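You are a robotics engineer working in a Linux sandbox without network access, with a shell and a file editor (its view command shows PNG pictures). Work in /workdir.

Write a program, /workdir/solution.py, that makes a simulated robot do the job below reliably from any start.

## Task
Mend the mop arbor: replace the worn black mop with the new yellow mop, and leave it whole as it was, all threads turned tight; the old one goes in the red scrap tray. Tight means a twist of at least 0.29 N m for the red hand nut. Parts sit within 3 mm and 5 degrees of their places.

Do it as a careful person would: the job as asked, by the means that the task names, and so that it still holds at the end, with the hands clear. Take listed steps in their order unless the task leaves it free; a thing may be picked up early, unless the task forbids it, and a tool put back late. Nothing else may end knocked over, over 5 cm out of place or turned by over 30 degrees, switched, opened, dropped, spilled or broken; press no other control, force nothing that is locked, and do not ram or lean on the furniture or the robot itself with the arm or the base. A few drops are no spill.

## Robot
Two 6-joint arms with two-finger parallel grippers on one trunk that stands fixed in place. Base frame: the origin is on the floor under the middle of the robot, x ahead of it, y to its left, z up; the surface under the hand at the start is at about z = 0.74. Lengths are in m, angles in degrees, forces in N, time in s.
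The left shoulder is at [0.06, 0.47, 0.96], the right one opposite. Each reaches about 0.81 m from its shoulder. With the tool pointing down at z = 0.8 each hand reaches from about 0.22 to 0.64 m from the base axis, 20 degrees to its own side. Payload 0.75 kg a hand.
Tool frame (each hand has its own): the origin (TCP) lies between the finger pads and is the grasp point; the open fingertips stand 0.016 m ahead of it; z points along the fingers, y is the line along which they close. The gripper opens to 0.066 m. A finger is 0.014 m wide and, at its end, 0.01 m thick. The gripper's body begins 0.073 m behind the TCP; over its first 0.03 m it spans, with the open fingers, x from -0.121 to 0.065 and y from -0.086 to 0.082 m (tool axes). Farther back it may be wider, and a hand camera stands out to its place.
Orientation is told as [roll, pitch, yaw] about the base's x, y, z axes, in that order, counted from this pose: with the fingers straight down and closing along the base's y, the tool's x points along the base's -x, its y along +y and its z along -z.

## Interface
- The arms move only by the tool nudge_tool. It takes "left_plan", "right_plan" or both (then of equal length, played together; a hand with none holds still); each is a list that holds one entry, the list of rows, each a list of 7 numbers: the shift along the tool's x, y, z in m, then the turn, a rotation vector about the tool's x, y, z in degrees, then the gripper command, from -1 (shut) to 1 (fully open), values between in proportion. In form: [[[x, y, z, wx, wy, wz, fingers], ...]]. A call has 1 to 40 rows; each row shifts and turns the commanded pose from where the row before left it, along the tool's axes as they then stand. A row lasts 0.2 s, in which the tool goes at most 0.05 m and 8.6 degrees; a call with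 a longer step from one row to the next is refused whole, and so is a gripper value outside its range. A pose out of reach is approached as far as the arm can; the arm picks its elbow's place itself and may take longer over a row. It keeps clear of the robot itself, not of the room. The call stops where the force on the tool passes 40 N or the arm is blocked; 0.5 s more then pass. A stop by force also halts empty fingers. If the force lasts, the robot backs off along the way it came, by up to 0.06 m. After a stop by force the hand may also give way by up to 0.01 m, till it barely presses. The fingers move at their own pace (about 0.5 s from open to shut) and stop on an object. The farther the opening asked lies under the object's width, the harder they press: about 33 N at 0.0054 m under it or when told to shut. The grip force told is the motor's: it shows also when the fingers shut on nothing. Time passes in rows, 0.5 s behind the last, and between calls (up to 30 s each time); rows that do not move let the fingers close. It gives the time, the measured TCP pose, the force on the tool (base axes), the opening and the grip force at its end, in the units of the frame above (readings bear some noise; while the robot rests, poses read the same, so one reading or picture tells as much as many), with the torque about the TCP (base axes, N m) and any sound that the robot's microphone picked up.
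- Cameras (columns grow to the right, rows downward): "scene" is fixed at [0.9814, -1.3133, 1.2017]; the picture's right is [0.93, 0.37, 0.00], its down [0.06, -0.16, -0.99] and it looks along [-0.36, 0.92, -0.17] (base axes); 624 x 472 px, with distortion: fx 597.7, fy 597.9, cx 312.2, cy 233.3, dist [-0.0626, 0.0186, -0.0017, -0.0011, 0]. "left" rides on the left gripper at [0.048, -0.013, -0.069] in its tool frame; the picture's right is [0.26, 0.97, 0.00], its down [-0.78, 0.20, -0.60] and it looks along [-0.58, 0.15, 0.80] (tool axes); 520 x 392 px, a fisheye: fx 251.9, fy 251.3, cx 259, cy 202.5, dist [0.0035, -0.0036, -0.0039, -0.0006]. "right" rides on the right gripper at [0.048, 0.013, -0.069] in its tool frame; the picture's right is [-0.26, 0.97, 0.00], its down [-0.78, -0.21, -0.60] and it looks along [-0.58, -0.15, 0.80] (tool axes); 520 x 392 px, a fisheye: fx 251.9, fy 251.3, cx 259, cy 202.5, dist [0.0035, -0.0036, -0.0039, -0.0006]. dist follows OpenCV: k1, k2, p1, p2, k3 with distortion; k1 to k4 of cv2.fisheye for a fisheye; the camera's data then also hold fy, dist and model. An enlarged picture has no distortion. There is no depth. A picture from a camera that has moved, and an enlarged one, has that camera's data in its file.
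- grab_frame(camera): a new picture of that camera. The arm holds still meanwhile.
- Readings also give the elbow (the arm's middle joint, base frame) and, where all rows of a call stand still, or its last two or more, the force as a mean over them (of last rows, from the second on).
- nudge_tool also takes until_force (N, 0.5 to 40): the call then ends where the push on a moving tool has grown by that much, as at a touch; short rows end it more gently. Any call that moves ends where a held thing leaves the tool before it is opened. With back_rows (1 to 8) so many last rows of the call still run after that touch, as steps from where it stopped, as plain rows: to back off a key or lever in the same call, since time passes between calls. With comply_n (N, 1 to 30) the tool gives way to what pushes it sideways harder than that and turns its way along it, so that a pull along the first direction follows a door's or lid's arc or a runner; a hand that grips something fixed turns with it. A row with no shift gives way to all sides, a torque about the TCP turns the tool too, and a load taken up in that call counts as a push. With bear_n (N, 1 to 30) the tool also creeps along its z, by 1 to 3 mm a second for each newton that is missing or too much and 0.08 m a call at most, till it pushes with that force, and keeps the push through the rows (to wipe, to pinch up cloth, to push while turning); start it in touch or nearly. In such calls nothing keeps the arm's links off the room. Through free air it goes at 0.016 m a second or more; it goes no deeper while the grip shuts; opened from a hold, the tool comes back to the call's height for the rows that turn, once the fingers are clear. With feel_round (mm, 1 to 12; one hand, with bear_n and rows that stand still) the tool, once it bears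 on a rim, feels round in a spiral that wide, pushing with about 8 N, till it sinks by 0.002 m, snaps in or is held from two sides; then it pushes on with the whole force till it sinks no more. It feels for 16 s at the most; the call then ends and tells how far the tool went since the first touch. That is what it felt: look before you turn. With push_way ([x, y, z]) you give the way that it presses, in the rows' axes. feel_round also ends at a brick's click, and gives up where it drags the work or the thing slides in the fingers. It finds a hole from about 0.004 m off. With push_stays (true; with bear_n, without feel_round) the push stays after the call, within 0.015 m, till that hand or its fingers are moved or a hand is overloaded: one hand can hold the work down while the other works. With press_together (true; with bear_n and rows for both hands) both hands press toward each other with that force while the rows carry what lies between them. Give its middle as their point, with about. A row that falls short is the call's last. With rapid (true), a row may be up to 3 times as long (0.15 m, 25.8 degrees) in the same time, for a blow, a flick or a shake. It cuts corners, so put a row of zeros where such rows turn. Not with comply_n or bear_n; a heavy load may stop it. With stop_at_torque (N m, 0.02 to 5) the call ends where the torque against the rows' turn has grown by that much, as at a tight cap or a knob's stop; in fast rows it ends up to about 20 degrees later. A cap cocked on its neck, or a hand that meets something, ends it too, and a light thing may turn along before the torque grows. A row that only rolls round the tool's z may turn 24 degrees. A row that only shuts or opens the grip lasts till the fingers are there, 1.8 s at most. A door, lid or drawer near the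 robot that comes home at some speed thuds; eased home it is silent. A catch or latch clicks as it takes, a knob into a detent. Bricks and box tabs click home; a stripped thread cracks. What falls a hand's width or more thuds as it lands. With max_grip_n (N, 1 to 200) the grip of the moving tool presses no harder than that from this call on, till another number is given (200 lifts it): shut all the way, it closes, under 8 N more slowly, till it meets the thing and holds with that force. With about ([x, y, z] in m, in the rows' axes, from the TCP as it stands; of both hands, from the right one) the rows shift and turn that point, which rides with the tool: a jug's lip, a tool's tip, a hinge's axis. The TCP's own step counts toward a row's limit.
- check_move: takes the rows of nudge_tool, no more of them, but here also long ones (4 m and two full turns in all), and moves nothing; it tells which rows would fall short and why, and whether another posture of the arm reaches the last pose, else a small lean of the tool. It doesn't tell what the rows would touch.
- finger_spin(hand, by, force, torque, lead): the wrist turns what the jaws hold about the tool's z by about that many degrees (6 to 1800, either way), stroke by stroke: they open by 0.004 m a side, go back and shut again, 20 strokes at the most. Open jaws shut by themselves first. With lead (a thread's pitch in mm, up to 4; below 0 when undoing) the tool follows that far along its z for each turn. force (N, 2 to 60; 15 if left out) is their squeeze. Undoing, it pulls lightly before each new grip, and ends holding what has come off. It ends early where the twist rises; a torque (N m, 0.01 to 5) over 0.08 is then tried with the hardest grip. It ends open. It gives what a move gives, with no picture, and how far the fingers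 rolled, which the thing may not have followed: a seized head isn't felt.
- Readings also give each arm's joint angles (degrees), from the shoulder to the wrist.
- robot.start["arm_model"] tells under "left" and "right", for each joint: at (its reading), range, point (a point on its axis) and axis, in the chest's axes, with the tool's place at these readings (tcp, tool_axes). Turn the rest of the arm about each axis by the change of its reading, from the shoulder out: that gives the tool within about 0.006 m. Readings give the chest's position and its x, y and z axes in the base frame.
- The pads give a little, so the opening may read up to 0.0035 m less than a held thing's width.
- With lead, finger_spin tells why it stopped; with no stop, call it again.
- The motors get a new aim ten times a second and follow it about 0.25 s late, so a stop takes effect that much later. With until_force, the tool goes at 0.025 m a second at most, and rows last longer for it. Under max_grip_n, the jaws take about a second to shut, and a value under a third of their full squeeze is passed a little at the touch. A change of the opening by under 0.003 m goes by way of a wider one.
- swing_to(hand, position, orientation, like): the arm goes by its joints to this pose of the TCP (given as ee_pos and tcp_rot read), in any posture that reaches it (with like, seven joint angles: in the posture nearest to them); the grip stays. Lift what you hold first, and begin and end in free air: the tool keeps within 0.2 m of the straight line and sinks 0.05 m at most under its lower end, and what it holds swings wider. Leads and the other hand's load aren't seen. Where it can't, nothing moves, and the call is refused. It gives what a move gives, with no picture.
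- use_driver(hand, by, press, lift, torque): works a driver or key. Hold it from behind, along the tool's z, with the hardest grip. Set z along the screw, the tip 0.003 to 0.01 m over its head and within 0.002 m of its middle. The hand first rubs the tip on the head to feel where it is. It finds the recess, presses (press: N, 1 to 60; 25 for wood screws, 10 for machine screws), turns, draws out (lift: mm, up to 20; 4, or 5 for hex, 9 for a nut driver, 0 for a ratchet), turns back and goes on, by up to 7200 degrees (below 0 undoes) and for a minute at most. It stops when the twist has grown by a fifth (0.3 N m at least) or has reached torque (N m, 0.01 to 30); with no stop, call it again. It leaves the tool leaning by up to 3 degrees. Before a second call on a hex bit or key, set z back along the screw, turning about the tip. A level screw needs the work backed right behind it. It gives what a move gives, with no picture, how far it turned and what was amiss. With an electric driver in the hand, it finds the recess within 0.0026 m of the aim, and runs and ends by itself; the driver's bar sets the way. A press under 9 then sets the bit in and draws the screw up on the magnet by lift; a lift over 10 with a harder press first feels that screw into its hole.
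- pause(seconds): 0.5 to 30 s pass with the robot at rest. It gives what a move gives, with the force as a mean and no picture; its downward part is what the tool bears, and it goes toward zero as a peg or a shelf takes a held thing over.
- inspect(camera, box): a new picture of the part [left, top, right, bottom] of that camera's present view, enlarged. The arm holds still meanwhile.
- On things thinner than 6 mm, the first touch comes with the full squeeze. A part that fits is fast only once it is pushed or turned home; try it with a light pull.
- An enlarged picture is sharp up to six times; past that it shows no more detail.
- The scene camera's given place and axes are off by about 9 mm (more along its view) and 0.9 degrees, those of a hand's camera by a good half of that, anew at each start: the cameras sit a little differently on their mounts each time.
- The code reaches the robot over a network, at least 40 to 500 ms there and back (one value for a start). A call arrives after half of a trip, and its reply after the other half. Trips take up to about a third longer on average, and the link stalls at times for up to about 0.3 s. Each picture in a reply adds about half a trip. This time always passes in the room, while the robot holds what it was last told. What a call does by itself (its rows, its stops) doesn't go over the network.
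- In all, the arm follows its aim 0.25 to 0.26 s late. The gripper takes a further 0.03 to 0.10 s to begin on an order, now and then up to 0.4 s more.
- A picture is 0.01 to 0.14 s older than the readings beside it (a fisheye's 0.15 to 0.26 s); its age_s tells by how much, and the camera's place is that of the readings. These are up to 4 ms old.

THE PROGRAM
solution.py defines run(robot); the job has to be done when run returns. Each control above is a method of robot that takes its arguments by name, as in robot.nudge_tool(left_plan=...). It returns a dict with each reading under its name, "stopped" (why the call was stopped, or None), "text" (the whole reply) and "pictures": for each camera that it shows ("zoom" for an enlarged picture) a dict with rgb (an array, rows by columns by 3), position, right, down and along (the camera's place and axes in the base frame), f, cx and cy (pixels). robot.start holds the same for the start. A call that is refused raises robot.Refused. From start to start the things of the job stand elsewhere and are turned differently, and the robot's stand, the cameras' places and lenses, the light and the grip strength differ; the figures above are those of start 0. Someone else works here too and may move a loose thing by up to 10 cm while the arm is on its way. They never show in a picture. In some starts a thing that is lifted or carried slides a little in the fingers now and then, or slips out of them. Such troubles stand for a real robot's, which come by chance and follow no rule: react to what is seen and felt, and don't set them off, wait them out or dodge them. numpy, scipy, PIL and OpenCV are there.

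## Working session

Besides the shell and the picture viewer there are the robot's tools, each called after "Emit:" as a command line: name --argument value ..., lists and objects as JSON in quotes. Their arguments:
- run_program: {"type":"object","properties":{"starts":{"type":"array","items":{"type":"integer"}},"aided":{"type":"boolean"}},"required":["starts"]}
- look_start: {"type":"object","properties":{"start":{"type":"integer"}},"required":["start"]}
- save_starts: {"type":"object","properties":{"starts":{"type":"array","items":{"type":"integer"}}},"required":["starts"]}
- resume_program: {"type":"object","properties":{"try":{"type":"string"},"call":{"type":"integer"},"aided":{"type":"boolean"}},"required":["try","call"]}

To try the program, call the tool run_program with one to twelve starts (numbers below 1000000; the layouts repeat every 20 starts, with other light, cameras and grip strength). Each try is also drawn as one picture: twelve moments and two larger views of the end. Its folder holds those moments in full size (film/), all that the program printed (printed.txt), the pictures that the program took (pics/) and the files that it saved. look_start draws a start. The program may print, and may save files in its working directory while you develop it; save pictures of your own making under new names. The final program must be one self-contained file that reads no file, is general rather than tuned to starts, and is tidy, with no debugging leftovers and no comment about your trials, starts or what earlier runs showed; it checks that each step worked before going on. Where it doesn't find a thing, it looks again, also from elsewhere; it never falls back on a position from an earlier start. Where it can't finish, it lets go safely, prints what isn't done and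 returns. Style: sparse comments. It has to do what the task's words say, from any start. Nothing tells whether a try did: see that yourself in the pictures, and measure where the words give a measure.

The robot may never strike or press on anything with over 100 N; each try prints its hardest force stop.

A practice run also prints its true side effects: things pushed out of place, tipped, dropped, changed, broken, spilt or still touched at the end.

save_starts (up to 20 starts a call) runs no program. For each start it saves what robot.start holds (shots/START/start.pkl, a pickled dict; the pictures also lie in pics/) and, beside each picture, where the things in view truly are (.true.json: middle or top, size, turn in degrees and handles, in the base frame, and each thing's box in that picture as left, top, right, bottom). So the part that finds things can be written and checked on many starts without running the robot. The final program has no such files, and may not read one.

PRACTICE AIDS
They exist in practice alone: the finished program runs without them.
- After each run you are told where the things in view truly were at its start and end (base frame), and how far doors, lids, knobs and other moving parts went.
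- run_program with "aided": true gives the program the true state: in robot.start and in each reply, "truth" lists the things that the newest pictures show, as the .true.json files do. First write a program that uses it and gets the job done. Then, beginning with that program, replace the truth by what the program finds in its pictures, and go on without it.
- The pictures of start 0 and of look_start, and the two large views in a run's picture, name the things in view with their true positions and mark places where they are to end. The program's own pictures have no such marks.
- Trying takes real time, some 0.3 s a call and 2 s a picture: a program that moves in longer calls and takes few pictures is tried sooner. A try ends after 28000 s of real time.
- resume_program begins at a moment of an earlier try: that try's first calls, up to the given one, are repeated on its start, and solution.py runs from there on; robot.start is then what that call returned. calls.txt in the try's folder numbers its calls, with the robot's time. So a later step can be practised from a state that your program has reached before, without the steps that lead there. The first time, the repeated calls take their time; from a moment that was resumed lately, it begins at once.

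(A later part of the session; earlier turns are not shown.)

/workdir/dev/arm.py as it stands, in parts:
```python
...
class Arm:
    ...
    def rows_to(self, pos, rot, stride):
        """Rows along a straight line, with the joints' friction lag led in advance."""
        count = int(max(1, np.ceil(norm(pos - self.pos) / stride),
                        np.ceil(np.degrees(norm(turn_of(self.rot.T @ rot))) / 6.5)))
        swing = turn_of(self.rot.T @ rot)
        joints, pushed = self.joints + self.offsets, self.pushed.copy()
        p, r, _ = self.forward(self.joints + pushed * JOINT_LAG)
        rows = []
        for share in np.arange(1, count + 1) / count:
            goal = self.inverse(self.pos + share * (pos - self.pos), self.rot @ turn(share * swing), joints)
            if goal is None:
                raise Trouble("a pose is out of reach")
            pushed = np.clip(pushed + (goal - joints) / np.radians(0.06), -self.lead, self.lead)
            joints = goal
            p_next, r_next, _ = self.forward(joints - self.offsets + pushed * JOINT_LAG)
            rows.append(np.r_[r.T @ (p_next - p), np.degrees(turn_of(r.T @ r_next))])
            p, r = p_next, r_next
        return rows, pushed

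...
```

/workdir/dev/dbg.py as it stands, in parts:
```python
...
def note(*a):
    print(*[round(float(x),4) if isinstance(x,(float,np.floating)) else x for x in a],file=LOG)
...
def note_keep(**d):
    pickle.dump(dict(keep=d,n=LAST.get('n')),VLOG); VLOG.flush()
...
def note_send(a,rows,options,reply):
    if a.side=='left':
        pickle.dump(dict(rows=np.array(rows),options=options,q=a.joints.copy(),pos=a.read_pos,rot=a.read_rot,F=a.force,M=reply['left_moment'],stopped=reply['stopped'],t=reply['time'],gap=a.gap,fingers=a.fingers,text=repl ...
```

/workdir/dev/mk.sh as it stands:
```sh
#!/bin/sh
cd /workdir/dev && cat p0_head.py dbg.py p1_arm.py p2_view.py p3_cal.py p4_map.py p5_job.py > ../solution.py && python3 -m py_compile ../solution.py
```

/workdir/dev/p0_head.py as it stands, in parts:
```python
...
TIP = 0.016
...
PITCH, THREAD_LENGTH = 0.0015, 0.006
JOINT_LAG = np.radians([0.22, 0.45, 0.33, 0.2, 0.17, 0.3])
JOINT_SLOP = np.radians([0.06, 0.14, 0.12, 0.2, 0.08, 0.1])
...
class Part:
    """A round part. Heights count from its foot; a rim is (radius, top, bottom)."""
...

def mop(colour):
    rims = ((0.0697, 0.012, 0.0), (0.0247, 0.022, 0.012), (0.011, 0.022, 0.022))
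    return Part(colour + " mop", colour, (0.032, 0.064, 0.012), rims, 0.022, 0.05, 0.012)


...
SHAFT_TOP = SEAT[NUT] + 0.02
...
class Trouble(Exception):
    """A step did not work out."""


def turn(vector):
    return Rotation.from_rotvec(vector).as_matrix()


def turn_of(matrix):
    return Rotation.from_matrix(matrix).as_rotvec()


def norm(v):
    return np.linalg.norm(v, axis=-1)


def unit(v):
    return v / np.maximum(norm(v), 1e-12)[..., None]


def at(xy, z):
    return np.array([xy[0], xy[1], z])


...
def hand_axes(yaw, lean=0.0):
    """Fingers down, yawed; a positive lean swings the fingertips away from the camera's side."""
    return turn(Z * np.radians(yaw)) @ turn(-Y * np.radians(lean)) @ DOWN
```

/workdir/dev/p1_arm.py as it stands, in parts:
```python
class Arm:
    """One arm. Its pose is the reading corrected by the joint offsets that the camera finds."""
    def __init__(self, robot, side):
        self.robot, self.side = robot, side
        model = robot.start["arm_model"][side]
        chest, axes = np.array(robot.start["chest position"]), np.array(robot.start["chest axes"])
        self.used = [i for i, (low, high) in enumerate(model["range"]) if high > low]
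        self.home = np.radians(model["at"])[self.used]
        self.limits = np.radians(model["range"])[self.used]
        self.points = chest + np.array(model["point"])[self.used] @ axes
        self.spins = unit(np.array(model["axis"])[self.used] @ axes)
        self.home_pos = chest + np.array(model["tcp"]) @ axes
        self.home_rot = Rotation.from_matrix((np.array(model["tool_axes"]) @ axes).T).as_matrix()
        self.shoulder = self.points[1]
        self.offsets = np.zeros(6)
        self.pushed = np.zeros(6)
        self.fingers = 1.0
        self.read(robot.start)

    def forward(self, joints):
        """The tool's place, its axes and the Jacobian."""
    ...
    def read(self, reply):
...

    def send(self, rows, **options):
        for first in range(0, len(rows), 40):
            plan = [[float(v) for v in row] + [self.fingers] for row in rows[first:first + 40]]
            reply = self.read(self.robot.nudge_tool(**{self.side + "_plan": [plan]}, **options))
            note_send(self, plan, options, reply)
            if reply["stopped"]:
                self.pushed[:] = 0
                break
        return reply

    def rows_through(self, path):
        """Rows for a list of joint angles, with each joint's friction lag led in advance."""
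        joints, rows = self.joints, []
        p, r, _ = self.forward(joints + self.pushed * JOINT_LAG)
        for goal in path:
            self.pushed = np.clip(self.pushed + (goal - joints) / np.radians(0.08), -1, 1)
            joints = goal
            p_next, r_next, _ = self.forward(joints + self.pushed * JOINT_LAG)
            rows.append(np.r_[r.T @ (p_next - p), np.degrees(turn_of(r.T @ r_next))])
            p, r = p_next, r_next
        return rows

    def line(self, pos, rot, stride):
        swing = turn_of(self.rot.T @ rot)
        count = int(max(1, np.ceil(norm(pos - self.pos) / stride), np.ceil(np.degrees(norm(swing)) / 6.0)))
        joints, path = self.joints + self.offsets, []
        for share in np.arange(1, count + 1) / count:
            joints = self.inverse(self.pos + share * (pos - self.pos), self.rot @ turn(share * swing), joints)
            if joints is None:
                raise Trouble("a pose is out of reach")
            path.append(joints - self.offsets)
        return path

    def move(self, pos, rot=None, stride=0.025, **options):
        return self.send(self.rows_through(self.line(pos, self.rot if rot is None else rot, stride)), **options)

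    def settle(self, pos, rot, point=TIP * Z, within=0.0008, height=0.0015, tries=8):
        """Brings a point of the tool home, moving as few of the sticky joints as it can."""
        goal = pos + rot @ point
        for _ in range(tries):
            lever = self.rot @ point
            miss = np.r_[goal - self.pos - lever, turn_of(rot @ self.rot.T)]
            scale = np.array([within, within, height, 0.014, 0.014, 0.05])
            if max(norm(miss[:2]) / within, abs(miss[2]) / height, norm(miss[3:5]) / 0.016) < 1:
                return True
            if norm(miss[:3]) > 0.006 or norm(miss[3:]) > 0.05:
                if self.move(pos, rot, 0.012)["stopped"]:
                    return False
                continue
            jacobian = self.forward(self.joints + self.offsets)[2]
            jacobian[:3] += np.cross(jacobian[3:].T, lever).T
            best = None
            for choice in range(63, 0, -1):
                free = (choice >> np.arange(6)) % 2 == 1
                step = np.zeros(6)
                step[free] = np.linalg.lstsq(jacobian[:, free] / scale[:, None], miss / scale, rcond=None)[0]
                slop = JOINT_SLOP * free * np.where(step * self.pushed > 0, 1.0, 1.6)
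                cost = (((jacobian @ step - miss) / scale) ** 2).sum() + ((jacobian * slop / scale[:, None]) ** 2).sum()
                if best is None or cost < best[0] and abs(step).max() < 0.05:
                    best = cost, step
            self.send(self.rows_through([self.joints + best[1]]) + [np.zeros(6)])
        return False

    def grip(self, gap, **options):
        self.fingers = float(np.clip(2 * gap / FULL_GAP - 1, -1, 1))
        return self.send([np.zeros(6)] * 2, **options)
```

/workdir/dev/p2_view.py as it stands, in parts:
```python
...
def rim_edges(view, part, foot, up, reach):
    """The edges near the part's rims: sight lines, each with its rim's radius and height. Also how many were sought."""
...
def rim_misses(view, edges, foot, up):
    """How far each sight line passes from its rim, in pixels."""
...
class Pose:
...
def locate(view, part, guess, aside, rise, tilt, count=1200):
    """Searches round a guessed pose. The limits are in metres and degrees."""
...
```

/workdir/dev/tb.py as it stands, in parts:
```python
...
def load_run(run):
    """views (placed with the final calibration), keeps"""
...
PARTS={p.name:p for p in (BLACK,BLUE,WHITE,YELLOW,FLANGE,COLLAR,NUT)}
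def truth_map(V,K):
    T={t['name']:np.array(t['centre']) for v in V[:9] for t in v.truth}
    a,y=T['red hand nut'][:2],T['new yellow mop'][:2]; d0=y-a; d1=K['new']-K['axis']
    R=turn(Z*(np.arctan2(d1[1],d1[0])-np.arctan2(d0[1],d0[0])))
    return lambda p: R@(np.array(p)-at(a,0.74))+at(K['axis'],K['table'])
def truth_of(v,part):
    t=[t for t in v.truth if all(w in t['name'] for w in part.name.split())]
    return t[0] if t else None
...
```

```bash
cd /workdir/dev; cat p4_map.py; cat p5_job.py; cat tb.py; cat t8.py; cat brief.py
```

```text
def free_room(views, table):
    """For each cell of the work area, the distance to anything that is not bare table."""
    cell = 0.003
    grid = make_grid(*WORK_AREA, cell)
    bare, looks = np.zeros(grid.shape[:2]), np.zeros(grid.shape[:2])
    for view in views:
        rgb, seen = view.from_above(grid, table)
        rgb = np.log((rgb + 5) / (table_colour(view) + 5))
        light = cv2.medianBlur(rgb.mean(2).astype(np.float32), 3)
        step = cv2.morphologyEx(light, cv2.MORPH_GRADIENT, np.ones((3, 3)))
        odd = (np.ptp(rgb, axis=2) > 0.15) | (light < -0.8) | (step > 0.2)
        inside = cv2.erode(seen.astype(np.uint8), np.ones((5, 5))) > 0
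        weight = inside * ((view.pos[2] - table) / norm(np.dstack([grid, np.full(seen.shape, table)]) - view.pos)) ** 4
        bare += weight * (cv2.dilate((odd & inside).astype(np.uint8), np.ones((3, 3))) == 0)
        looks += weight
    free = (bare > 0.6 * looks) & (looks > 0.1)
    count, labels, stats, _ = cv2.connectedComponentsWithStats((~free).astype(np.uint8))
    free |= (stats[:, cv2.CC_STAT_AREA] < 40)[labels]
    return grid, cv2.distanceTransform(np.pad(free, 1).astype(np.uint8), cv2.DIST_L2, 5)[1:-1, 1:-1] * cell


def find_tray(views, table):
    """The middle of the red tray and the turn of its sides, or None."""
    cell = 0.002
    grid = make_grid(WORK_AREA[0], np.add(WORK_AREA[1], 0.08), cell)
    red, looks = np.zeros(grid.shape[:2]), np.zeros(grid.shape[:2])
    for view in views:
        rgb, seen = view.from_above(grid, table + TRAY_HEIGHT)
        red += seen * colour_share(rgb / table_colour(view), "red")
        looks += seen
    offsets = np.stack(np.mgrid[-75:76, -75:76], -1) * cell
    balance, best = (2 * red - looks) / np.maximum(looks, 1), (0.0, None, None)
    for yaw in np.radians(np.arange(0, 90, 3)):
        beyond = abs(offsets @ turn(yaw * Z)[:2, :2]).max(2) - TRAY_WIDTH / 2
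        inner, outer = (beyond < 0) & (beyond > -0.015), (beyond >= 0) & (beyond < 0.01)
        score = spread(balance, (inner / inner.sum() - outer / outer.sum()).astype(np.float32)) / 2
        if score.max() > best[0]:
            best = score.max(), grid[np.unravel_index(score.argmax(), score.shape)], yaw
    note("tray", best)
    return best[1:] if best[0] > 0.45 else None


class Job:
    def __init__(self, robot):
        self.robot = robot
        self.arm = Arm(robot, "left")
        self.mount = np.zeros(6)
        self.table = TABLE
        self.place = {}
        self.yaws = {}

    def yaw_at(self, xy):
        """The hand's yaw at which its wrist is not rolled."""
        way = np.asarray(xy)[:2] - self.arm.shoulder[:2]
        return np.degrees(np.arctan2(way[1], way[0]))

    def seat(self, part):
        return at(self.axis, self.table + SEAT[part])

    def look(self):
        self.arm.send([np.zeros(6)])
        reply = self.robot.grab_frame(camera="left")
        view = View(reply["pictures"]["left"], self.arm)
        view.place(self.arm, self.arm.offsets, self.mount)
        view.mask()
        note_view(view, reply)
        return view

    def look_from(self, xy, z, roll=0.0, lean=0.0):
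        self.arm.move(at(xy, z), hand_axes(self.yaw_at(xy) + roll, lean), 0.035)
        return self.look()

    def survey(self):
        other = Arm(self.robot, "right")
        other.move(at(other.shoulder[:2] + [0.27, 0.17], 1.08), hand_axes(30), 0.035)
        views = [self.look_from((0.36, 0.30), 1.08, 20, -8), self.look_from((0.40, 0.22), 1.05, 20, -15)]
        A=[p for p in (spot(v,NUT,TABLE+SEAT[NUT]) for v in views) if p is not None][-1]
        Yw=[p for p in (spot(v,YELLOW,TABLE) for v in views) if p is not None][0]
        views += [self.look_from((0.36,0.58),1.05,0,-10), self.look_from(Yw,1.0,0,-10), self.look_from((A+Yw)/2,1.03,50,0)]
        for z,roll,lean in [(1.02,110,0),(0.98,55,0),(0.98,-70,0),(0.98,0,15),(0.98,0,-18),(0.96,0,0)]:
            views.append(self.look_from(A,z,roll,lean))
        self.arm.offsets,self.mount,self.table,self.axis,new=calibrate(self.arm,views)
        self.arm.read(self.arm.reply)
        self.place[YELLOW]=at(new,self.table)
        self.grid,self.room=free_room(views,self.table)
        self.tray=find_tray(views,self.table)
        self.high=self.table+SHAFT_TOP+0.045
        note_keep(offsets=self.arm.offsets,mount=self.mount,table=self.table,axis=self.axis,new=new,start={k:v for k,v in self.robot.start.items() if k!='pictures'})
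        room=np.minimum(self.room,norm(self.grid-self.axis)-0.13)
        reach=norm(self.grid-self.arm.shoulder[:2])
        self.spots={}
        for part in (WHITE,BLUE,FLANGE,NUT,COLLAR):
            need=max(part.radius,0.04)
            score=np.minimum(room-need,0.03)-0.03*norm(self.grid-self.axis)-(reach>0.54)-(reach<0.24)-(self.grid[...,0]<0.29)
            i=np.unravel_index(score.argmax(),score.shape)
            self.spots[part]=self.grid[i]; note('spot',part.name,self.grid[i],room[i]-need)
            room=np.minimum(room,norm(self.grid-self.grid[i])-part.radius)

    def travel(self, pos, rot):
        arm = self.arm
        high = max(self.high, pos[2])
        path = []
        if arm.pos[2] < self.high - 0.005:
            arm.move(at(arm.pos, self.high), None, 0.015)
        arm.move(at(pos, high), rot, 0.025)
        if pos[2] < high:
            arm.move(pos, rot, 0.02)

    def grip_pose(self, part, foot, rot):
        depth = max(-(rot @ (corner - PAD))[2] for corner in FINGER[:2])
        return foot + (part.grip_level + depth) * Z - rot @ PAD

    def pick(self, part, foot, rot):
        arm = self.arm
        pos = self.grip_pose(part, foot, rot)
        self.travel(pos + 0.05 * Z, rot)
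        self.look(); note_keep(what='hover',part=part.name,foot=foot); note_truth(part.name)
        arm.move(pos + 0.012 * Z, rot, 0.012)
        arm.settle(pos + 0.012 * Z, rot, within=0.0012, height=0.002, tries=4); note_arm(arm,'above '+part.name)
        arm.move(pos, rot, 0.005); note_arm(arm,'down')
        self.look(); note_keep(what='down',part=part.name,foot=foot)
        arm.grip(0); note_arm(arm,'gripped')
        self.held = arm.rot.T @ (foot - arm.pos), arm.rot.T @ Z
        self.rot = rot
        note('held',self.held)

    def lift(self, part, z):
        arm = self.arm
        arm.move(at(arm.pos, z), self.rot, 0.008); note_arm(arm,'lifted')
        self.look(); note_keep(what='held',part=part.name,held=self.held); note_truth(part.name)

    def put_down(self, part, foot, rot):
        arm = self.arm
        pos = foot - rot @ self.held[0]
        self.travel(pos + 0.03 * Z, rot)
        self.look(); note_keep(what='held',part=part.name,held=self.held); note_truth(part.name)
        arm.move(pos + 0.008 * Z, rot, 0.008)
        arm.move(pos - 0.004 * Z, rot, 0.003); note_arm(arm,'placed'); note('  foot',arm.pos+arm.rot@self.held[0],foot)
        self.place[part] = arm.pos + arm.rot @ self.held[0]
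        arm.grip(FULL_GAP)
        arm.move(arm.pos + 0.05 * Z, rot, 0.015)
        self.look(); note_keep(what='placed',part=part.name,foot=self.place[part]); note_truth(part.name)

    def thread_on(self, part, rot, rest):
        arm = self.arm
        top = at(self.axis, self.table + SHAFT_TOP)
        pos = top - rot @ self.held[0]
        self.travel(pos + 0.015 * Z, rot)
        arm.settle(pos + 0.006 * Z, rot, self.held[0], within=0.0008, height=0.002, tries=6); note_arm(arm,'over shaft'); note('  foot',arm.pos+arm.rot@self.held[0],top)
        self.look(); note_keep(what='held',part=part.name,held=self.held); note_truth(part.name)
        arm.move(pos - 0.008 * Z, rot, 0.003); note_arm(arm,'entered'); note('  foot',arm.pos+arm.rot@self.held[0]-top)
        self.look(); note_truth(part.name)
        pos = rest - rot @ self.held[0]
        free = top[2] - PALM + 0.003
        arm.move(at(pos, max(pos[2] - 0.003, free)), rot, 0.006); note_arm(arm,'seated'); note('  foot',arm.pos+arm.rot@self.held[0]-rest)
        self.look(); note_truth(part.name)

    def roll(self, degrees, pitch=0.0, step=22.0, **options):
        count = int(np.ceil(abs(degrees) / step))
        return self.arm.send([[0, 0, pitch * degrees / 360 / count, 0, 0, degrees / count]] * count, **options)

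    def unscrew(self):
        arm = self.arm
        foot = self.seat(NUT)
        rot = hand_axes(self.yaw_at(self.axis) - 150)
        for stroke in range(8):
            self.roll(np.degrees(arm.joints[5]) + 150)
            pos = foot + (NUT.grip_level + TIP) * Z
            arm.settle(pos, rot, within=0.0012, tries=4)
            arm.grip(0); note_arm(arm,'gripped')
            self.roll(-300, PITCH); note_arm(arm,'turned')
            foot = foot + PITCH * 300 / 360 * Z
            if stroke >= 3:
                z = arm.pos[2]
                self.held = arm.rot.T @ (foot - arm.pos), arm.rot.T @ Z
                arm.send([[0, 0, -0.004, 0, 0, 0]] * 3 + [np.zeros(6)]); note_arm(arm,'pulled')
                if arm.pos[2] - z > 0.003:
                    self.rot = arm.rot
                    return
                arm.send([[0, 0, 0.004, 0, 0, 0]] * 3)
            arm.grip(FULL_GAP)


def run(robot):
    j=Job(robot); j.survey(); a=j.arm
    R=hand_axes(j.yaw_at(j.axis))
    j.unscrew(); j.lift(NUT,j.high)
    j.roll(np.degrees(a.joints[5]))
    def park(part):
        j.put_down(part,at(j.spots[part],j.table),hand_axes(j.yaw_at(j.spots[part])))
    park(NUT)
    for part in (COLLAR,FLANGE,WHITE,BLUE):
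        j.pick(part,j.seat(part),R); j.lift(part,j.high); park(part)
    j.pick(BLACK,j.seat(BLACK),hand_axes(j.yaw_at(j.axis),22)); j.lift(BLACK,j.high)
    j.put_down(BLACK,at(j.tray[0],j.table+TRAY_FLOOR),hand_axes(j.yaw_at(j.tray[0]),22))
    j.spots[YELLOW]=j.place[YELLOW]
    for part in (YELLOW,BLUE,WHITE,FLANGE,COLLAR,NUT):
        j.pick(part,at(j.place[part],j.table),hand_axes(j.yaw_at(j.spots[part]))); j.lift(part,a.pos[2]+0.03)
        j.thread_on(part,R,j.seat(part)+(THREAD_LENGTH*Z if part is NUT else 0))
        if part is NUT: break
        a.grip(FULL_GAP); a.move(at(a.pos,j.high),R,0.015); j.look(); note_keep(what='seated',part=part.name,foot=j.seat(part)); note_truth(part.name)
    j.roll(150,PITCH); note_arm(a,'started'); j.look(); note_truth('nut')
    foot=j.seat(NUT)+(THREAD_LENGTH-PITCH*150/360)*Z
    for k in range(7):
        a.grip(FULL_GAP); j.roll(np.degrees(a.joints[5])-150)
        a.settle(foot+(NUT.grip_level+TIP)*Z,hand_axes(j.yaw_at(j.axis)+150),within=0.0012,tries=4)
        a.grip(0); note_arm(a,'gripped')
        r=j.roll(300,PITCH,step=12 if k<3 else 6,stop_at_torque=0.25); note_arm(a,'turned'); j.look(); note_truth('nut')
        foot=foot-PITCH*300/360*Z
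        if r['stopped']: break
    for k in range(8):
        j.roll(2); note_arm(a,'more'); j.look(); note_truth('nut')
        if abs(a.reply['left_moment'][2])>0.7: break
    a.grip(FULL_GAP); a.move(at(a.pos,j.high+0.05),None,0.015); j.look()
import pickle,types,sys
src=''.join(open(f'/workdir/dev/{n}.py').read() for n in ['p0_head','p1_arm','p2_view','p3_cal','p4_map'])
exec(src)
np.set_printoptions(precision=4, suppress=True, linewidth=170)
def fake(st): return types.SimpleNamespace(start=st)
def old(s):
    st,log=pickle.load(open(f'/workdir/runs/005_start{s}/log.pkl','rb')); arm=Arm(fake(st),'left'); V=[]
    for o in log[5:]:
        arm.read(o); v=View(o['pictures']['left'],arm); v.place(arm,np.zeros(6),np.zeros(6)); v.mask(10); V.append(v)
    T={t['name']:np.array(t['centre']) for t in st['truth'] if 'centre' in t}
    return arm,V,T
def white_of(v):
    rgb,seen=v.from_above(make_grid([0.25,0.1],[0.55,0.5],0.005),TABLE); return np.median(rgb[seen],0)
note=print
def VW(d):
    v=View.__new__(View); v.__dict__.update(d); return v
def loadall(p):
    out=[]
    with open(p,'rb') as f:
        while True:
            try: out.append(pickle.load(f))
            except EOFError: return out
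def load_run(run):
    """views (placed with the final calibration), keeps"""
    D=loadall(f'/workdir/runs/{run}/views.pkl'); K=[d['keep'] for d in D if 'keep' in d and 'start' in d['keep']][0]
    arm=Arm(fake(K['start']),'left'); arm.offsets=K['offsets']; V=[]
    for d in D:
        if 'keep' in d:
            if 'what' in d['keep']: V[-1].keep=d['keep']
        else:
            v=VW(d); v.keep={}; v.prepare(); v.place(arm,K['offsets'],K['mount']); v.mask(); V.append(v)
    return arm,V,K
def sheet(ims,cols,out='/tmp/m.png'):
    ims=list(ims)
    while len(ims)%cols: ims.append(np.zeros_like(ims[0]))
    cv2.imwrite(out,np.vstack([np.hstack(ims[i:i+cols]) for i in range(0,len(ims),cols)])[...,::-1])

PARTS={p.name:p for p in (BLACK,BLUE,WHITE,YELLOW,FLANGE,COLLAR,NUT)}
def truth_map(V,K):
    T={t['name']:np.array(t['centre']) for v in V[:9] for t in v.truth}
    a,y=T['red hand nut'][:2],T['new yellow mop'][:2]; d0=y-a; d1=K['new']-K['axis']
    R=turn(Z*(np.arctan2(d1[1],d1[0])-np.arctan2(d0[1],d0[0])))
    return lambda p: R@(np.array(p)-at(a,0.74))+at(K['axis'],K['table'])
def truth_of(v,part):
    t=[t for t in v.truth if all(w in t['name'] for w in part.name.split())]
    return t[0] if t else None
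def draw(v,part,p,size=320,col=(0,255,0)):
    c=v.project(p.foot+part.height/2*p.up); h=int(min(200,1.35*part.radius*v.focal[0]/norm(p.foot-v.pos)))
    im=cv2.resize(cv2.getRectSubPix(v.rgb,(2*h,2*h),tuple(map(float,c))),(size,size),interpolation=cv2.INTER_CUBIC)
    for rim in part.rims:
        for q in rim_pixels(v,p.foot,p.up,rim,36)[0]:
            q=(q-c)*size/(2*h)+size/2-0.5; cv2.circle(im,(int(round(q[0])),int(round(q[1]))),1,col,-1)
    cv2.putText(im,'%.2f'%p.share,(3,14),0,0.5,(255,0,255),1); return im
from tb import *
import time,collections
res=collections.defaultdict(list); ims=[]; rng=np.random.default_rng(1); T=0;N=0
for run in sys.argv[1:]:
    arm,V,K=load_run(run); M=truth_map(V,K)
    for i,v in enumerate(V):
        k=v.keep
        if not k: continue
        part=PARTS[k['part']]; t=truth_of(v,part)
        if t is None or t['tilt']>12: continue
        c=M(t['centre']); foot=c-part.height/2*Z
        if norm(foot[:2]-v.tool_pos[:2])>0.03 or foot[2]<v.tool_pos[2]-0.16: continue
        what=k['what']; onarb=norm(foot[:2]-K['axis'])<0.004 and foot[2]<K['table']+SHAFT_TOP-0.015
        if onarb:
            top=foot[2]+part.height
            if top<K['table']+SHAFT_TOP: v.mask(3,[np.vstack([at(K['axis'],z)+0.0105*ring(Z,8) for z in (top,K['table']+SHAFT_TOP)])])
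            if abs(foot[2]-K['table']-SEAT[part])>0.004 or (part in (BLACK,BLUE,WHITE,FLANGE) and run[-1] in '126'): continue
        t0=time.time()
        if what=='held': g=Pose(foot+rng.normal(size=3)*[0.002,0.002,0.002],unit(Z+np.r_[rng.normal(size=2)*0.05,0])); p=locate(v,part,g,0.007,0.006,10)
        else: g=Pose(foot+rng.normal(size=3)*[0.003,0.003,0.001],Z); p=locate(v,part,g,0.01,0.004,3)
        T+=time.time()-t0;N+=1
        e=(p.foot+part.height/2*p.up-c)*1000
        res[(what+('A' if onarb else ''),part.name)].append(np.r_[e,angle(p.up,Z)-t['tilt'],p.share])
        if (p.share<0.55 or norm(e[:2])>3.5 or abs(e[2])>4) and len(ims)<20: ims.append(draw(v,part,p)); print(len(ims),run,i,what,part.name,e.round(1),round(p.share,2))
for k in sorted(res):
    a=np.array(res[k]); print(k,len(a),'mean',a.mean(0)[:4].round(1),'sd',a.std(0)[:4].round(1),'share min/med',a[:,4].min().round(2),np.median(a[:,4]).round(2))
print(T/N)
if ims: sheet(ims,5)
import sys,re
for l in open(sys.argv[1]):
    l=l.rstrip()
    l=re.sub(r' M \[.*?\]','',l); l=re.sub(r' q6 \S+','',l); l=re.sub(r'  +',' ',l); l=l.replace('0.','.').replace('[ ','[')
    if len(sys.argv)>2 and re.search(sys.argv[2],l): continue
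    print(l[:170])
```

View /tmp/m.png

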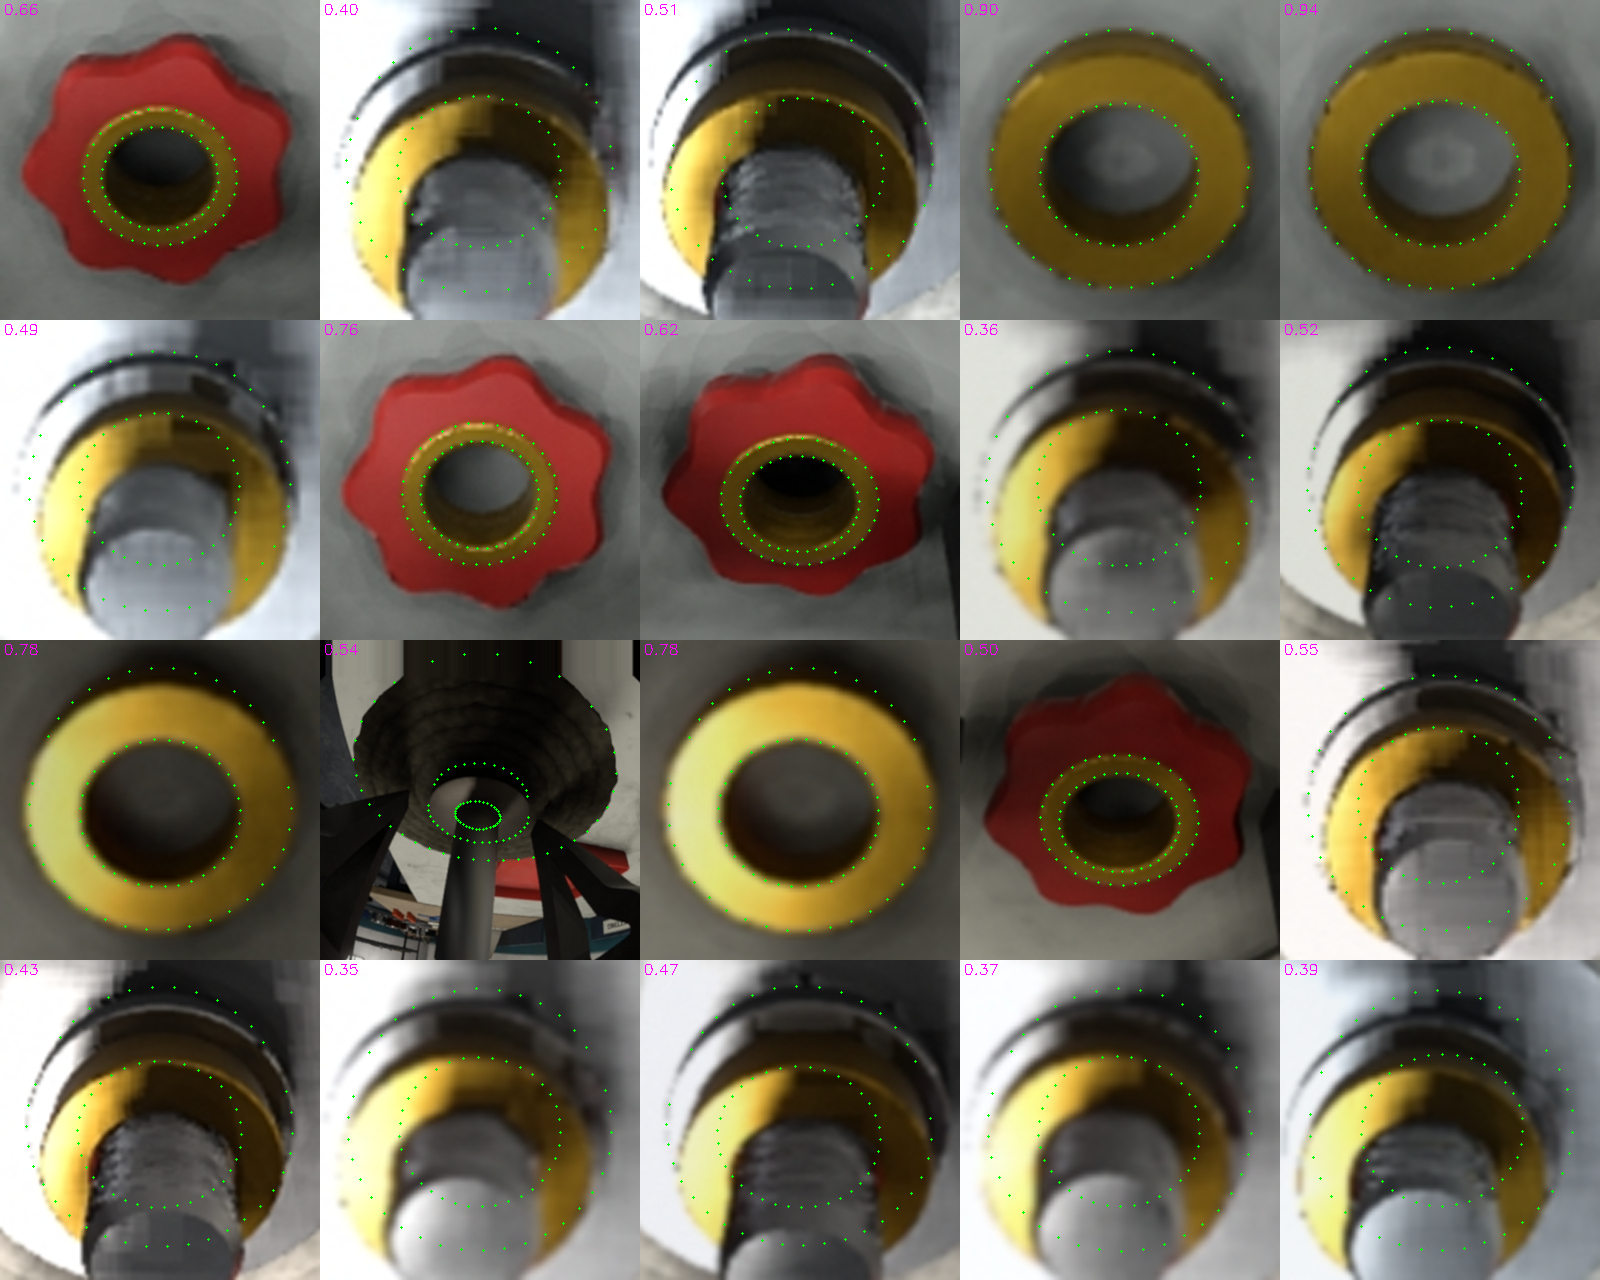

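```bash
cd /workdir; ls runs; ls start0/pics; cat dev/lag2.py; cat dev/e7.py; cat dev/mont.py
```

```text
002_start8
003_start8
004_start0
004_start3
004_start8
005_start0
005_start3
005_start8
006_start0
007_start0
008_start8
009_start8
010_start8
011_start8
012_start8
013_start8
014_start0
014_start1
014_start2
014_start3
014_start4
014_start5
014_start6
014_start7
015_start5
000_left.json
000_left.png
000_right.json
000_right.png
000_scene.json
000_scene.png
from tb import *
def loadall(p):
    out=[]
    with open(p,'rb') as f:
        while True:
            try: out.append(pickle.load(f))
            except EOFError: return out
def start_of(run):
    for d in loadall(run+'/views.pkl'):
        if 'keep' in d and 'start' in d['keep']: return d['keep']
def track(run):
    K=start_of(run); st=K['start']; arm=Arm(fake(st),'left'); S=loadall(run+'/sends.pkl')
    p,r=arm.read_pos.copy(),arm.read_rot.copy(); q=arm.joints.copy(); out=[]
    c=q.copy()
    for s in S:
        c0=c
        for row in s['rows']:
            p=p+r@row[:3]; r=r@turn(np.radians(row[3:6]))
        if s['stopped']: break
        c=arm.inverse(p,r,s['q']); J=arm.forward(s['q'])[2]
        out.append((s['t'],np.degrees(c-s['q']),np.degrees(s['q']-q),np.degrees(c-c0),J.T@np.r_[s['F'],s['M']],np.degrees(s['q']),s['gap'],s['pos'])); q=s['q']
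    return out
if __name__=='__main__':
    np.set_printoptions(precision=2)
    for s in (3,4,5,0,7):
        o=track(f'/workdir/runs/014_start{s}')
        E=np.array([x[1] for x in o]); DQ=np.array([x[2] for x in o]); T=np.array([x[4] for x in o]); G=np.array([x[6] for x in o])
        print('start',s,len(o))
        for j in range(6):
            up=(DQ[:,j]>0.5)&(G>0.06); dn=(DQ[:,j]<-0.5)&(G>0.06)
            print(' j',j,'e+',np.percentile(E[up,j],[10,50,90]),'e-',np.percentile(E[dn,j],[10,50,90]),'tau+',np.percentile(T[up,j],[10,50,90]),'tau-',np.percentile(T[dn,j],[10,50,90]),'slope',np.polyfit(E[:,j],T[:,j],1)[0].round(2))
def run(robot):
    a=Arm(robot,'left'); note_keep(start={k:v for k,v in robot.start.items() if k!='pictures'})
    o=Arm(robot,'right'); o.move(at(o.shoulder[:2] + [0.27, 0.17], 1.08), hand_axes(30), 0.035)
    a.move(np.array([0.47,0.30,0.96]),hand_axes(-22))
    for rep,(n,k,st) in enumerate([(28,2,0.0025),(7,4,0.005),(14,1,0.01)]):
        for sg in (1,-1):
            for i in range(n): a.send([[0,0,sg*st,0,0,0]]*k)
import sys,cv2,numpy as np,os
out,cols,w=sys.argv[1],int(sys.argv[2]),int(sys.argv[3]); fs=sys.argv[4:]
ims=[]
for f in fs:
    i=cv2.imread(f); s=w/max(i.shape[:2]); i=cv2.resize(i,None,fx=s,fy=s,interpolation=cv2.INTER_AREA if s<1 else cv2.INTER_CUBIC)
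    cv2.putText(i,os.path.basename(f)[:-4],(3,14),0,0.45,(0,255,255),1); ims.append(i)
h=max(i.shape[0] for i in ims)
ims=[cv2.copyMakeBorder(i,0,h-i.shape[0],0,w-i.shape[1],0) for i in ims]
while len(ims)%cols: ims.append(np.zeros_like(ims[0]))
cv2.imwrite(out,np.vstack([np.hstack(ims[i:i+cols]) for i in range(0,len(ims),cols)]))
```

```bash
cd /workdir/dev; cat > t9.py <<'E'
from tb import *
import collections,dataclasses
res=collections.defaultdict(list)
for run in sys.argv[1:]:
    arm,V,K=load_run(run); M=truth_map(V,K)
    for i,v in enumerate(V):
        k=v.keep
        if not k: continue
        part=PARTS[k['part']]; t=truth_of(v,part)
        if t is None or t['tilt']>6: continue
        c=M(t['centre']); foot=c-part.height/2*Z
        if norm(foot[:2]-v.tool_pos[:2])>0.03 or foot[2]<v.tool_pos[2]-0.09: continue
        onarb=norm(foot[:2]-K['axis'])<0.004 and foot[2]<K['table']+SHAFT_TOP-0.015
        if onarb: continue
        p=locate(v,part,Pose(foot,Z),0.004,0.003,4,count=480)
        if p.share<0.5: continue
        # put at true height along the sight line, and measure each rim's radius
        s=unit(p.foot+part.height*p.up-v.pos); f=p.foot+s*(foot[2]-p.foot[2])/s[2]
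        for j,rim in enumerate(part.rims):
            one=dataclasses.replace(part,rims=(rim,))
            e,_=rim_edges(v,one,p.foot,p.up,0.0005)
            if len(e)<30: continue
            def F(x):
                e2=e.copy(); e2[:,3]=x[2]; return rim_misses(v,e2,f+[x[0],x[1],0],p.up)
            x=least_squares(F,[0,0,rim[0]],loss='cauchy',f_scale=0.5,x_scale=1e-3).x
            res[(part.name,j,rim,k['what']=='held' or k['what']=='down')].append(x*1000)
for k in sorted(res):
    a=np.array(res[k]); print(k,len(a),np.median(a,0).round(2),a.std(0).round(2))
E
OMP_NUM_THREADS=1 python3 t9.py 013_start8 014_start3 014_start5 014_start0 014_start4 014_start7 014_start1
```

```text
('black mop', 0, (0.0697, 0.012, 0.0), False) 6 [ 0.37  0.04 68.07] [0.17 0.08 0.59]
('black mop', 0, (0.0697, 0.012, 0.0), True) 12 [ 0.14 -0.11 68.44] [0.17 0.17 1.05]
('black mop', 1, (0.0247, 0.022, 0.012), False) 6 [-0.09  0.13 24.45] [0.04 0.03 0.21]
('black mop', 1, (0.0247, 0.022, 0.012), True) 12 [-0.24  0.13 24.51] [0.09 0.15 0.49]
('black mop', 2, (0.011, 0.022, 0.022), False) 6 [ 0.07 -0.04 10.83] [0.05 0.03 0.14]
('black mop', 2, (0.011, 0.022, 0.022), True) 12 [ 0.09 -0.03 10.93] [0.07 0.03 0.21]
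('blue mop', 0, (0.0697, 0.012, 0.0), False) 13 [-0.03  0.   69.74] [0.03 0.02 0.32]
('blue mop', 0, (0.0697, 0.012, 0.0), True) 29 [-0.   -0.02 69.77] [0.06 0.09 0.5 ]
('blue mop', 1, (0.0247, 0.022, 0.012), False) 13 [-0.11 -0.01 24.88] [0.06 0.04 0.15]
('blue mop', 1, (0.0247, 0.022, 0.012), True) 29 [-0.1  -0.05 24.69] [0.15 0.14 0.25]
('blue mop', 2, (0.011, 0.022, 0.022), False) 13 [-0.02 -0.04 11.04] [0.02 0.02 0.08]
('blue mop', 2, (0.011, 0.022, 0.022), True) 29 [ 0.05  0.04 11.12] [0.05 0.05 0.12]
('clamp flange', 0, (0.04, 0.004, 0.0), False) 14 [ 0.23  0.09 39.42] [0.14 0.04 0.22]
('clamp flange', 0, (0.04, 0.004, 0.0), True) 34 [ 0.16  0.07 39.66] [0.11 0.14 0.43]
('clamp flange', 1, (0.022, 0.012, 0.004), False) 14 [ 0.03 -0.19 21.66] [0.09 0.12 0.1 ]
('clamp flange', 1, (0.022, 0.012, 0.004), True) 34 [-0.06 -0.09 21.74] [0.07 0.09 0.22]
('clamp flange', 2, (0.011, 0.012, 0.012), False) 14 [ 0.04  0.19 10.5 ] [0.05 0.12 0.1 ]
('clamp flange', 2, (0.011, 0.012, 0.012), True) 34 [ 0.    0.03 10.68] [0.05 0.11 0.12]
('collar', 0, (0.018, 0.012, 0.0), False) 14 [ 0.12  0.03 17.7 ] [0.07 0.03 0.14]
('collar', 0, (0.018, 0.012, 0.0), True) 34 [ 0.04 -0.   17.73] [0.04 0.06 0.19]
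('collar', 1, (0.011, 0.012, 0.012), False) 14 [-0.09 -0.02 10.57] [0.03 0.04 0.11]
('collar', 1, (0.011, 0.012, 0.012), True) 34 [-0.01 -0.01 10.75] [0.03 0.03 0.12]
('hand nut', 0, (0.0145, 0.018, 0.018), False) 12 [ 0.03 -0.03 14.29] [0.06 0.06 0.13]
('hand nut', 0, (0.0145, 0.018, 0.018), True) 31 [-0.   -0.06 14.4 ] [0.11 0.17 0.23]
('hand nut', 1, (0.011, 0.018, 0.018), False) 12 [-0.21 -0.28 10.31] [0.09 0.12 0.14]
('hand nut', 1, (0.011, 0.018, 0.018), True) 31 [-0.11 -0.13 10.54] [0.14 0.16 0.24]
('white mop', 0, (0.0697, 0.012, 0.0), False) 14 [ 0.05  0.02 69.5 ] [0.03 0.01 0.4 ]
('white mop', 0, (0.0697, 0.012, 0.0), True) 34 [ 0.04  0.   69.53] [0.07 0.02 0.64]
('white mop', 1, (0.0247, 0.022, 0.012), False) 14 [-0.11  0.02 24.64] [0.13 0.04 0.23]
('white mop', 1, (0.0247, 0.022, 0.012), True) 34 [-0.14  0.12 24.6 ] [0.16 0.13 0.29]
('white mop', 2, (0.011, 0.022, 0.022), False) 14 [ 0.02 -0.02 10.95] [0.02 0.01 0.11]
('white mop', 2, (0.011, 0.022, 0.022), True) 34 [ 0.02 -0.02 11.04] [0.04 0.04 0.13]
('yellow mop', 0, (0.0697, 0.012, 0.0), False) 7 [-0.02  0.   69.93] [0.01 0.02 0.18]
('yellow mop', 0, (0.0697, 0.012, 0.0), True) 21 [-0.    0.01 69.88] [0.07 0.04 0.23]
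('yellow mop', 1, (0.0247, 0.022, 0.012), False) 7 [ 0.23  0.12 24.65] [0.09 0.06 0.12]
('yellow mop', 1, (0.0247, 0.022, 0.012), True) 21 [-0.08  0.12 24.77] [0.1  0.07 0.13]
('yellow mop', 2, (0.011, 0.022, 0.022), False) 7 [-0.03 -0.08 11.03] [0.02 0.02 0.07]
('yellow mop', 2, (0.011, 0.022, 0.022), True) 21 [ 0.04 -0.02 11.13] [0.03 0.03 0.06]
```

```bash
cd /workdir/dev; python3 - <<'E'
import re
s=open('p0_head.py').read()
s=s.replace("JOINT_LAG = np.radians([0.22, 0.45, 0.33, 0.2, 0.17, 0.3])","JOINT_LAG = np.radians([0.25, 0.7, 0.5, 0.25, 0.19, 0.3])")
a=s.index("def mop(colour)"); b=s.index("STACK = ")
s=s[:a]+'''def mop(colour, radius=0.0697):
    rims = ((radius, 0.012, 0.0), (0.0247, 0.022, 0.012), (0.011, 0.022, 0.022))
    return Part(colour + " mop", colour, (0.032, 0.064, 0.012), rims, 0.022, 0.05, 0.0135)


BROWN, BLUE, WHITE, YELLOW = map(mop, ("brown", "blue", "white", "yellow"))
BLACK = mop("black", 0.0685)
FLANGE = Part("clamp flange", "steel", (0.025, 0.038, 0.004),
              ((0.0397, 0.004, 0.0), (0.0218, 0.012, 0.004), (0.0107, 0.012, 0.012)), 0.012, 0.044, 0.005)
COLLAR = Part("collar", "brass", (0.012, 0.017, 0.012),
              ((0.0178, 0.012, 0.0), (0.0178, 0.012, 0.012), (0.0107, 0.012, 0.012)), 0.012, 0.036, 0.0025)
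NUT = Part("hand nut", "red", (0.016, 0.023, 0.018), ((0.0144, 0.018, 0.018), (0.0105, 0.018, 0.018)), 0.018, 0.051, 0.005)
'''+s[b:]
open('p0_head.py','w').write(s)

s=open('p1_arm.py').read()
a=s.index("    def send(self"); b=s.index("    def line(self")
s=s[:a]+'''    def send(self, rows, **options):
        for first in range(0, len(rows), 40):
            plan = [[float(v) for v in row] + [self.fingers] for row in rows[first:first + 40]]
            reply = self.read(self.robot.nudge_tool(**{self.side + "_plan": [plan]}, **options))
            note_send(self, plan, options, reply)
            if reply["stopped"]:
                self.lead[:] = 0
                raise Stopped(reply["stopped"])

    def follow(self, path, touching=False, **options):
        """Goes through a list of joint angles. Each joint's command leads it by its friction lag."""
        joints, rows, travel = self.joints, [], np.zeros(6)
        p, r, _ = self.forward(joints + self.lead * JOINT_LAG)
        for goal in path:
            step, joints = goal - joints, goal
            most = np.where(step * self.lead > 0, np.clip(abs(self.lead), 1, 1.5), 1)
            self.lead = np.clip(np.clip(self.lead, -most, most) + step / np.radians(0.08), -most, most)
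            travel = step + travel * (step * travel >= 0)
            p_next, r_next, _ = self.forward(joints + self.lead * JOINT_LAG)
            rows.append(np.r_[r.T @ (p_next - p), np.degrees(turn_of(r.T @ r_next))])
            p, r = p_next, r_next
        self.send(rows, **options)
        sliding = (abs(travel) > np.radians(1)) & (not touching)
        self.lead = np.where(sliding, np.sign(travel), self.lead + (joints - self.joints) / JOINT_LAG)

    def rest(self, rows=1, **options):
        before = self.joints
        self.send([np.zeros(6)] * rows, **options)
        self.lead = self.lead + (before - self.joints) / JOINT_LAG

'''+s[b:]
s=s.replace("self.pushed = np.zeros(6)","self.lead = np.zeros(6)").replace("self.pushed","self.lead")
s=s.replace("return self.send(self.rows_through(self.line(pos, self.rot if rot is None else rot, stride)), **options)","self.follow(self.line(pos, self.rot if rot is None else rot, stride), **options)")
s=s.replace('''                if self.move(pos, rot, 0.012)["stopped"]:
                    return False
''','''                self.move(pos, rot, 0.012)
''')
s=s.replace("self.send(self.rows_through([self.joints + best[1]]) + [np.zeros(6)])","self.follow([self.joints + best[1]] * 2)")
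s=s.replace("return self.send([np.zeros(6)] * 2, **options)","self.rest(2, **options)")
open('p1_arm.py','w').write(s)
s=open('p0_head.py').read()
s=s.replace('''    """A step did not work out."""
''','''    """A step did not work out."""


class Stopped(Trouble):
    """The robot ended a move early."""
''')
open('p0_head.py','w').write(s)
E
cat > e8.py <<'E'
def run(robot):
    a=Arm(robot,'left'); note_keep(start={k:v for k,v in robot.start.items() if k!='pictures'})
    o=Arm(robot,'right'); o.move(at(o.shoulder[:2] + [0.27, 0.17], 1.08), hand_axes(30), 0.035)
    rng=np.random.default_rng(0)
    def err(t,p,R):
        note(t,((a.pos+a.rot@(TIP*Z)-p-R@(TIP*Z))*1000).round(1),np.degrees(turn_of(a.rot@R.T)).round(1),a.lead.round(1),a.force.round(1))
    for k in range(10):
        xy=np.array([0.35,0.15]) if k%2 else rng.uniform([0.3,0.3],[0.55,0.6])
        w=xy-a.shoulder[:2]; R=hand_axes(np.degrees(np.arctan2(w[1],w[0]))); p=at(xy,0.95)
        a.move(p+0.06*Z,R); err('far',p+0.06*Z,R)
        for h in (0.035,0.02,0.01,0.004,0.0):
            a.move(p+h*Z,R,0.008); err('  %.3f'%h,p+h*Z,R)
        a.rest(2); err('  rest',p,R)
        for h in (0.005,0.017,0.029,0.041):
            a.move(p+h*Z,R,0.004,touching=True); err('  up %.3f'%h,p+h*Z,R)
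        a.move(p+0.06*Z,R)
E
cat p0_head.py dbg.py p1_arm.py e8.py > ../solution.py
```

```text
(no output)
```

Emit:
run_program --starts '[5,2]' --aided true

```text
start 5: the program ran to its end; ended at 157 s after 121 calls; force stops 0; side effects: none; picture: runs/016_start5/film.png
truly, at the start (base frame, m): brown arbor mop middle [0.347, 0.126, 0.781], turned -45.0 degrees; new yellow mop middle [0.313, 0.351, 0.751], turned -74.0 degrees; blue arbor mop middle [0.347, 0.126, 0.825], turned -45.0 degrees; white arbor mop middle [0.347, 0.126, 0.847], turned -45.0 degrees; steel clamp flange middle [0.347, 0.126, 0.864], turned -45.0 degrees; brass collar middle [0.347, 0.126, 0.876], turned -45.0 degrees; red hand nut middle [0.347, 0.126, 0.891], turned -45.0 degrees; worn black mop middle [0.347, 0.126, 0.803], turned -45.0 degrees; red scrap tray top [0.587, 0.084, 0.744], turned -45.0 degrees; leaflet middle [0.665, 0.445, 0.873], turned -44.0 degrees; red scrap tray middle [0.587, 0.084, 0.755], turned -45.0 degrees
truly, at the end (base frame, m): brown arbor mop middle [0.347, 0.126, 0.781], turned -45.0 degrees; new yellow mop middle [0.313, 0.351, 0.751], turned -74.0 degrees; blue arbor mop middle [0.347, 0.126, 0.825], turned -45.0 degrees; white arbor mop middle [0.347, 0.126, 0.847], turned -45.0 degrees; steel clamp flange middle [0.347, 0.126, 0.864], turned -45.0 degrees; brass collar middle [0.347, 0.126, 0.876], turned -45.0 degrees; red hand nut middle [0.347, 0.126, 0.891], turned -45.0 degrees; worn black mop middle [0.347, 0.126, 0.803], turned -45.0 degrees; red scrap tray top [0.587, 0.084, 0.744], turned -45.0 degrees; red scrap tray middle [0.587, 0.084, 0.755], turned -45.0 degrees

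start 2: the program ran to its end; ended at 176 s after 121 calls; force stops 0; side effects: none; picture: runs/016_start2/film.png
truly, at the start (base frame, m): brown arbor mop middle [0.347, 0.126, 0.781], turned -45.0 degrees; new yellow mop middle [0.305, 0.416, 0.751], turned -149.0 degrees; blue arbor mop middle [0.347, 0.126, 0.825], turned -45.0 degrees; white arbor mop middle [0.347, 0.126, 0.847], turned -45.0 degrees; steel clamp flange middle [0.347, 0.126, 0.864], turned -45.0 degrees; brass collar middle [0.347, 0.126, 0.876], turned -45.0 degrees; red hand nut middle [0.347, 0.126, 0.891], turned -45.0 degrees; worn black mop middle [0.347, 0.126, 0.803], turned -45.0 degrees; red scrap tray top [0.587, 0.084, 0.744], turned -45.0 degrees; leaflet middle [0.658, 0.448, 0.873], turned -44.0 degrees; red scrap tray middle [0.587, 0.084, 0.755], turned -45.0 degrees
truly, at the end (base frame, m): brown arbor mop middle [0.347, 0.126, 0.781], turned -45.0 degrees; new yellow mop middle [0.305, 0.416, 0.751], turned -149.0 degrees; blue arbor mop middle [0.347, 0.126, 0.825], turned -45.0 degrees; white arbor mop middle [0.347, 0.126, 0.847], turned -45.0 degrees; steel clamp flange middle [0.347, 0.126, 0.864], turned -45.0 degrees; brass collar middle [0.347, 0.126, 0.876], turned -45.0 degrees; red hand nut middle [0.347, 0.126, 0.891], turned -45.0 degrees; worn black mop middle [0.347, 0.126, 0.803], turned -45.0 degrees; red scrap tray top [0.587, 0.084, 0.744], turned -45.0 degrees; red scrap tray middle [0.587, 0.084, 0.755], turned -45.0 degrees
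```

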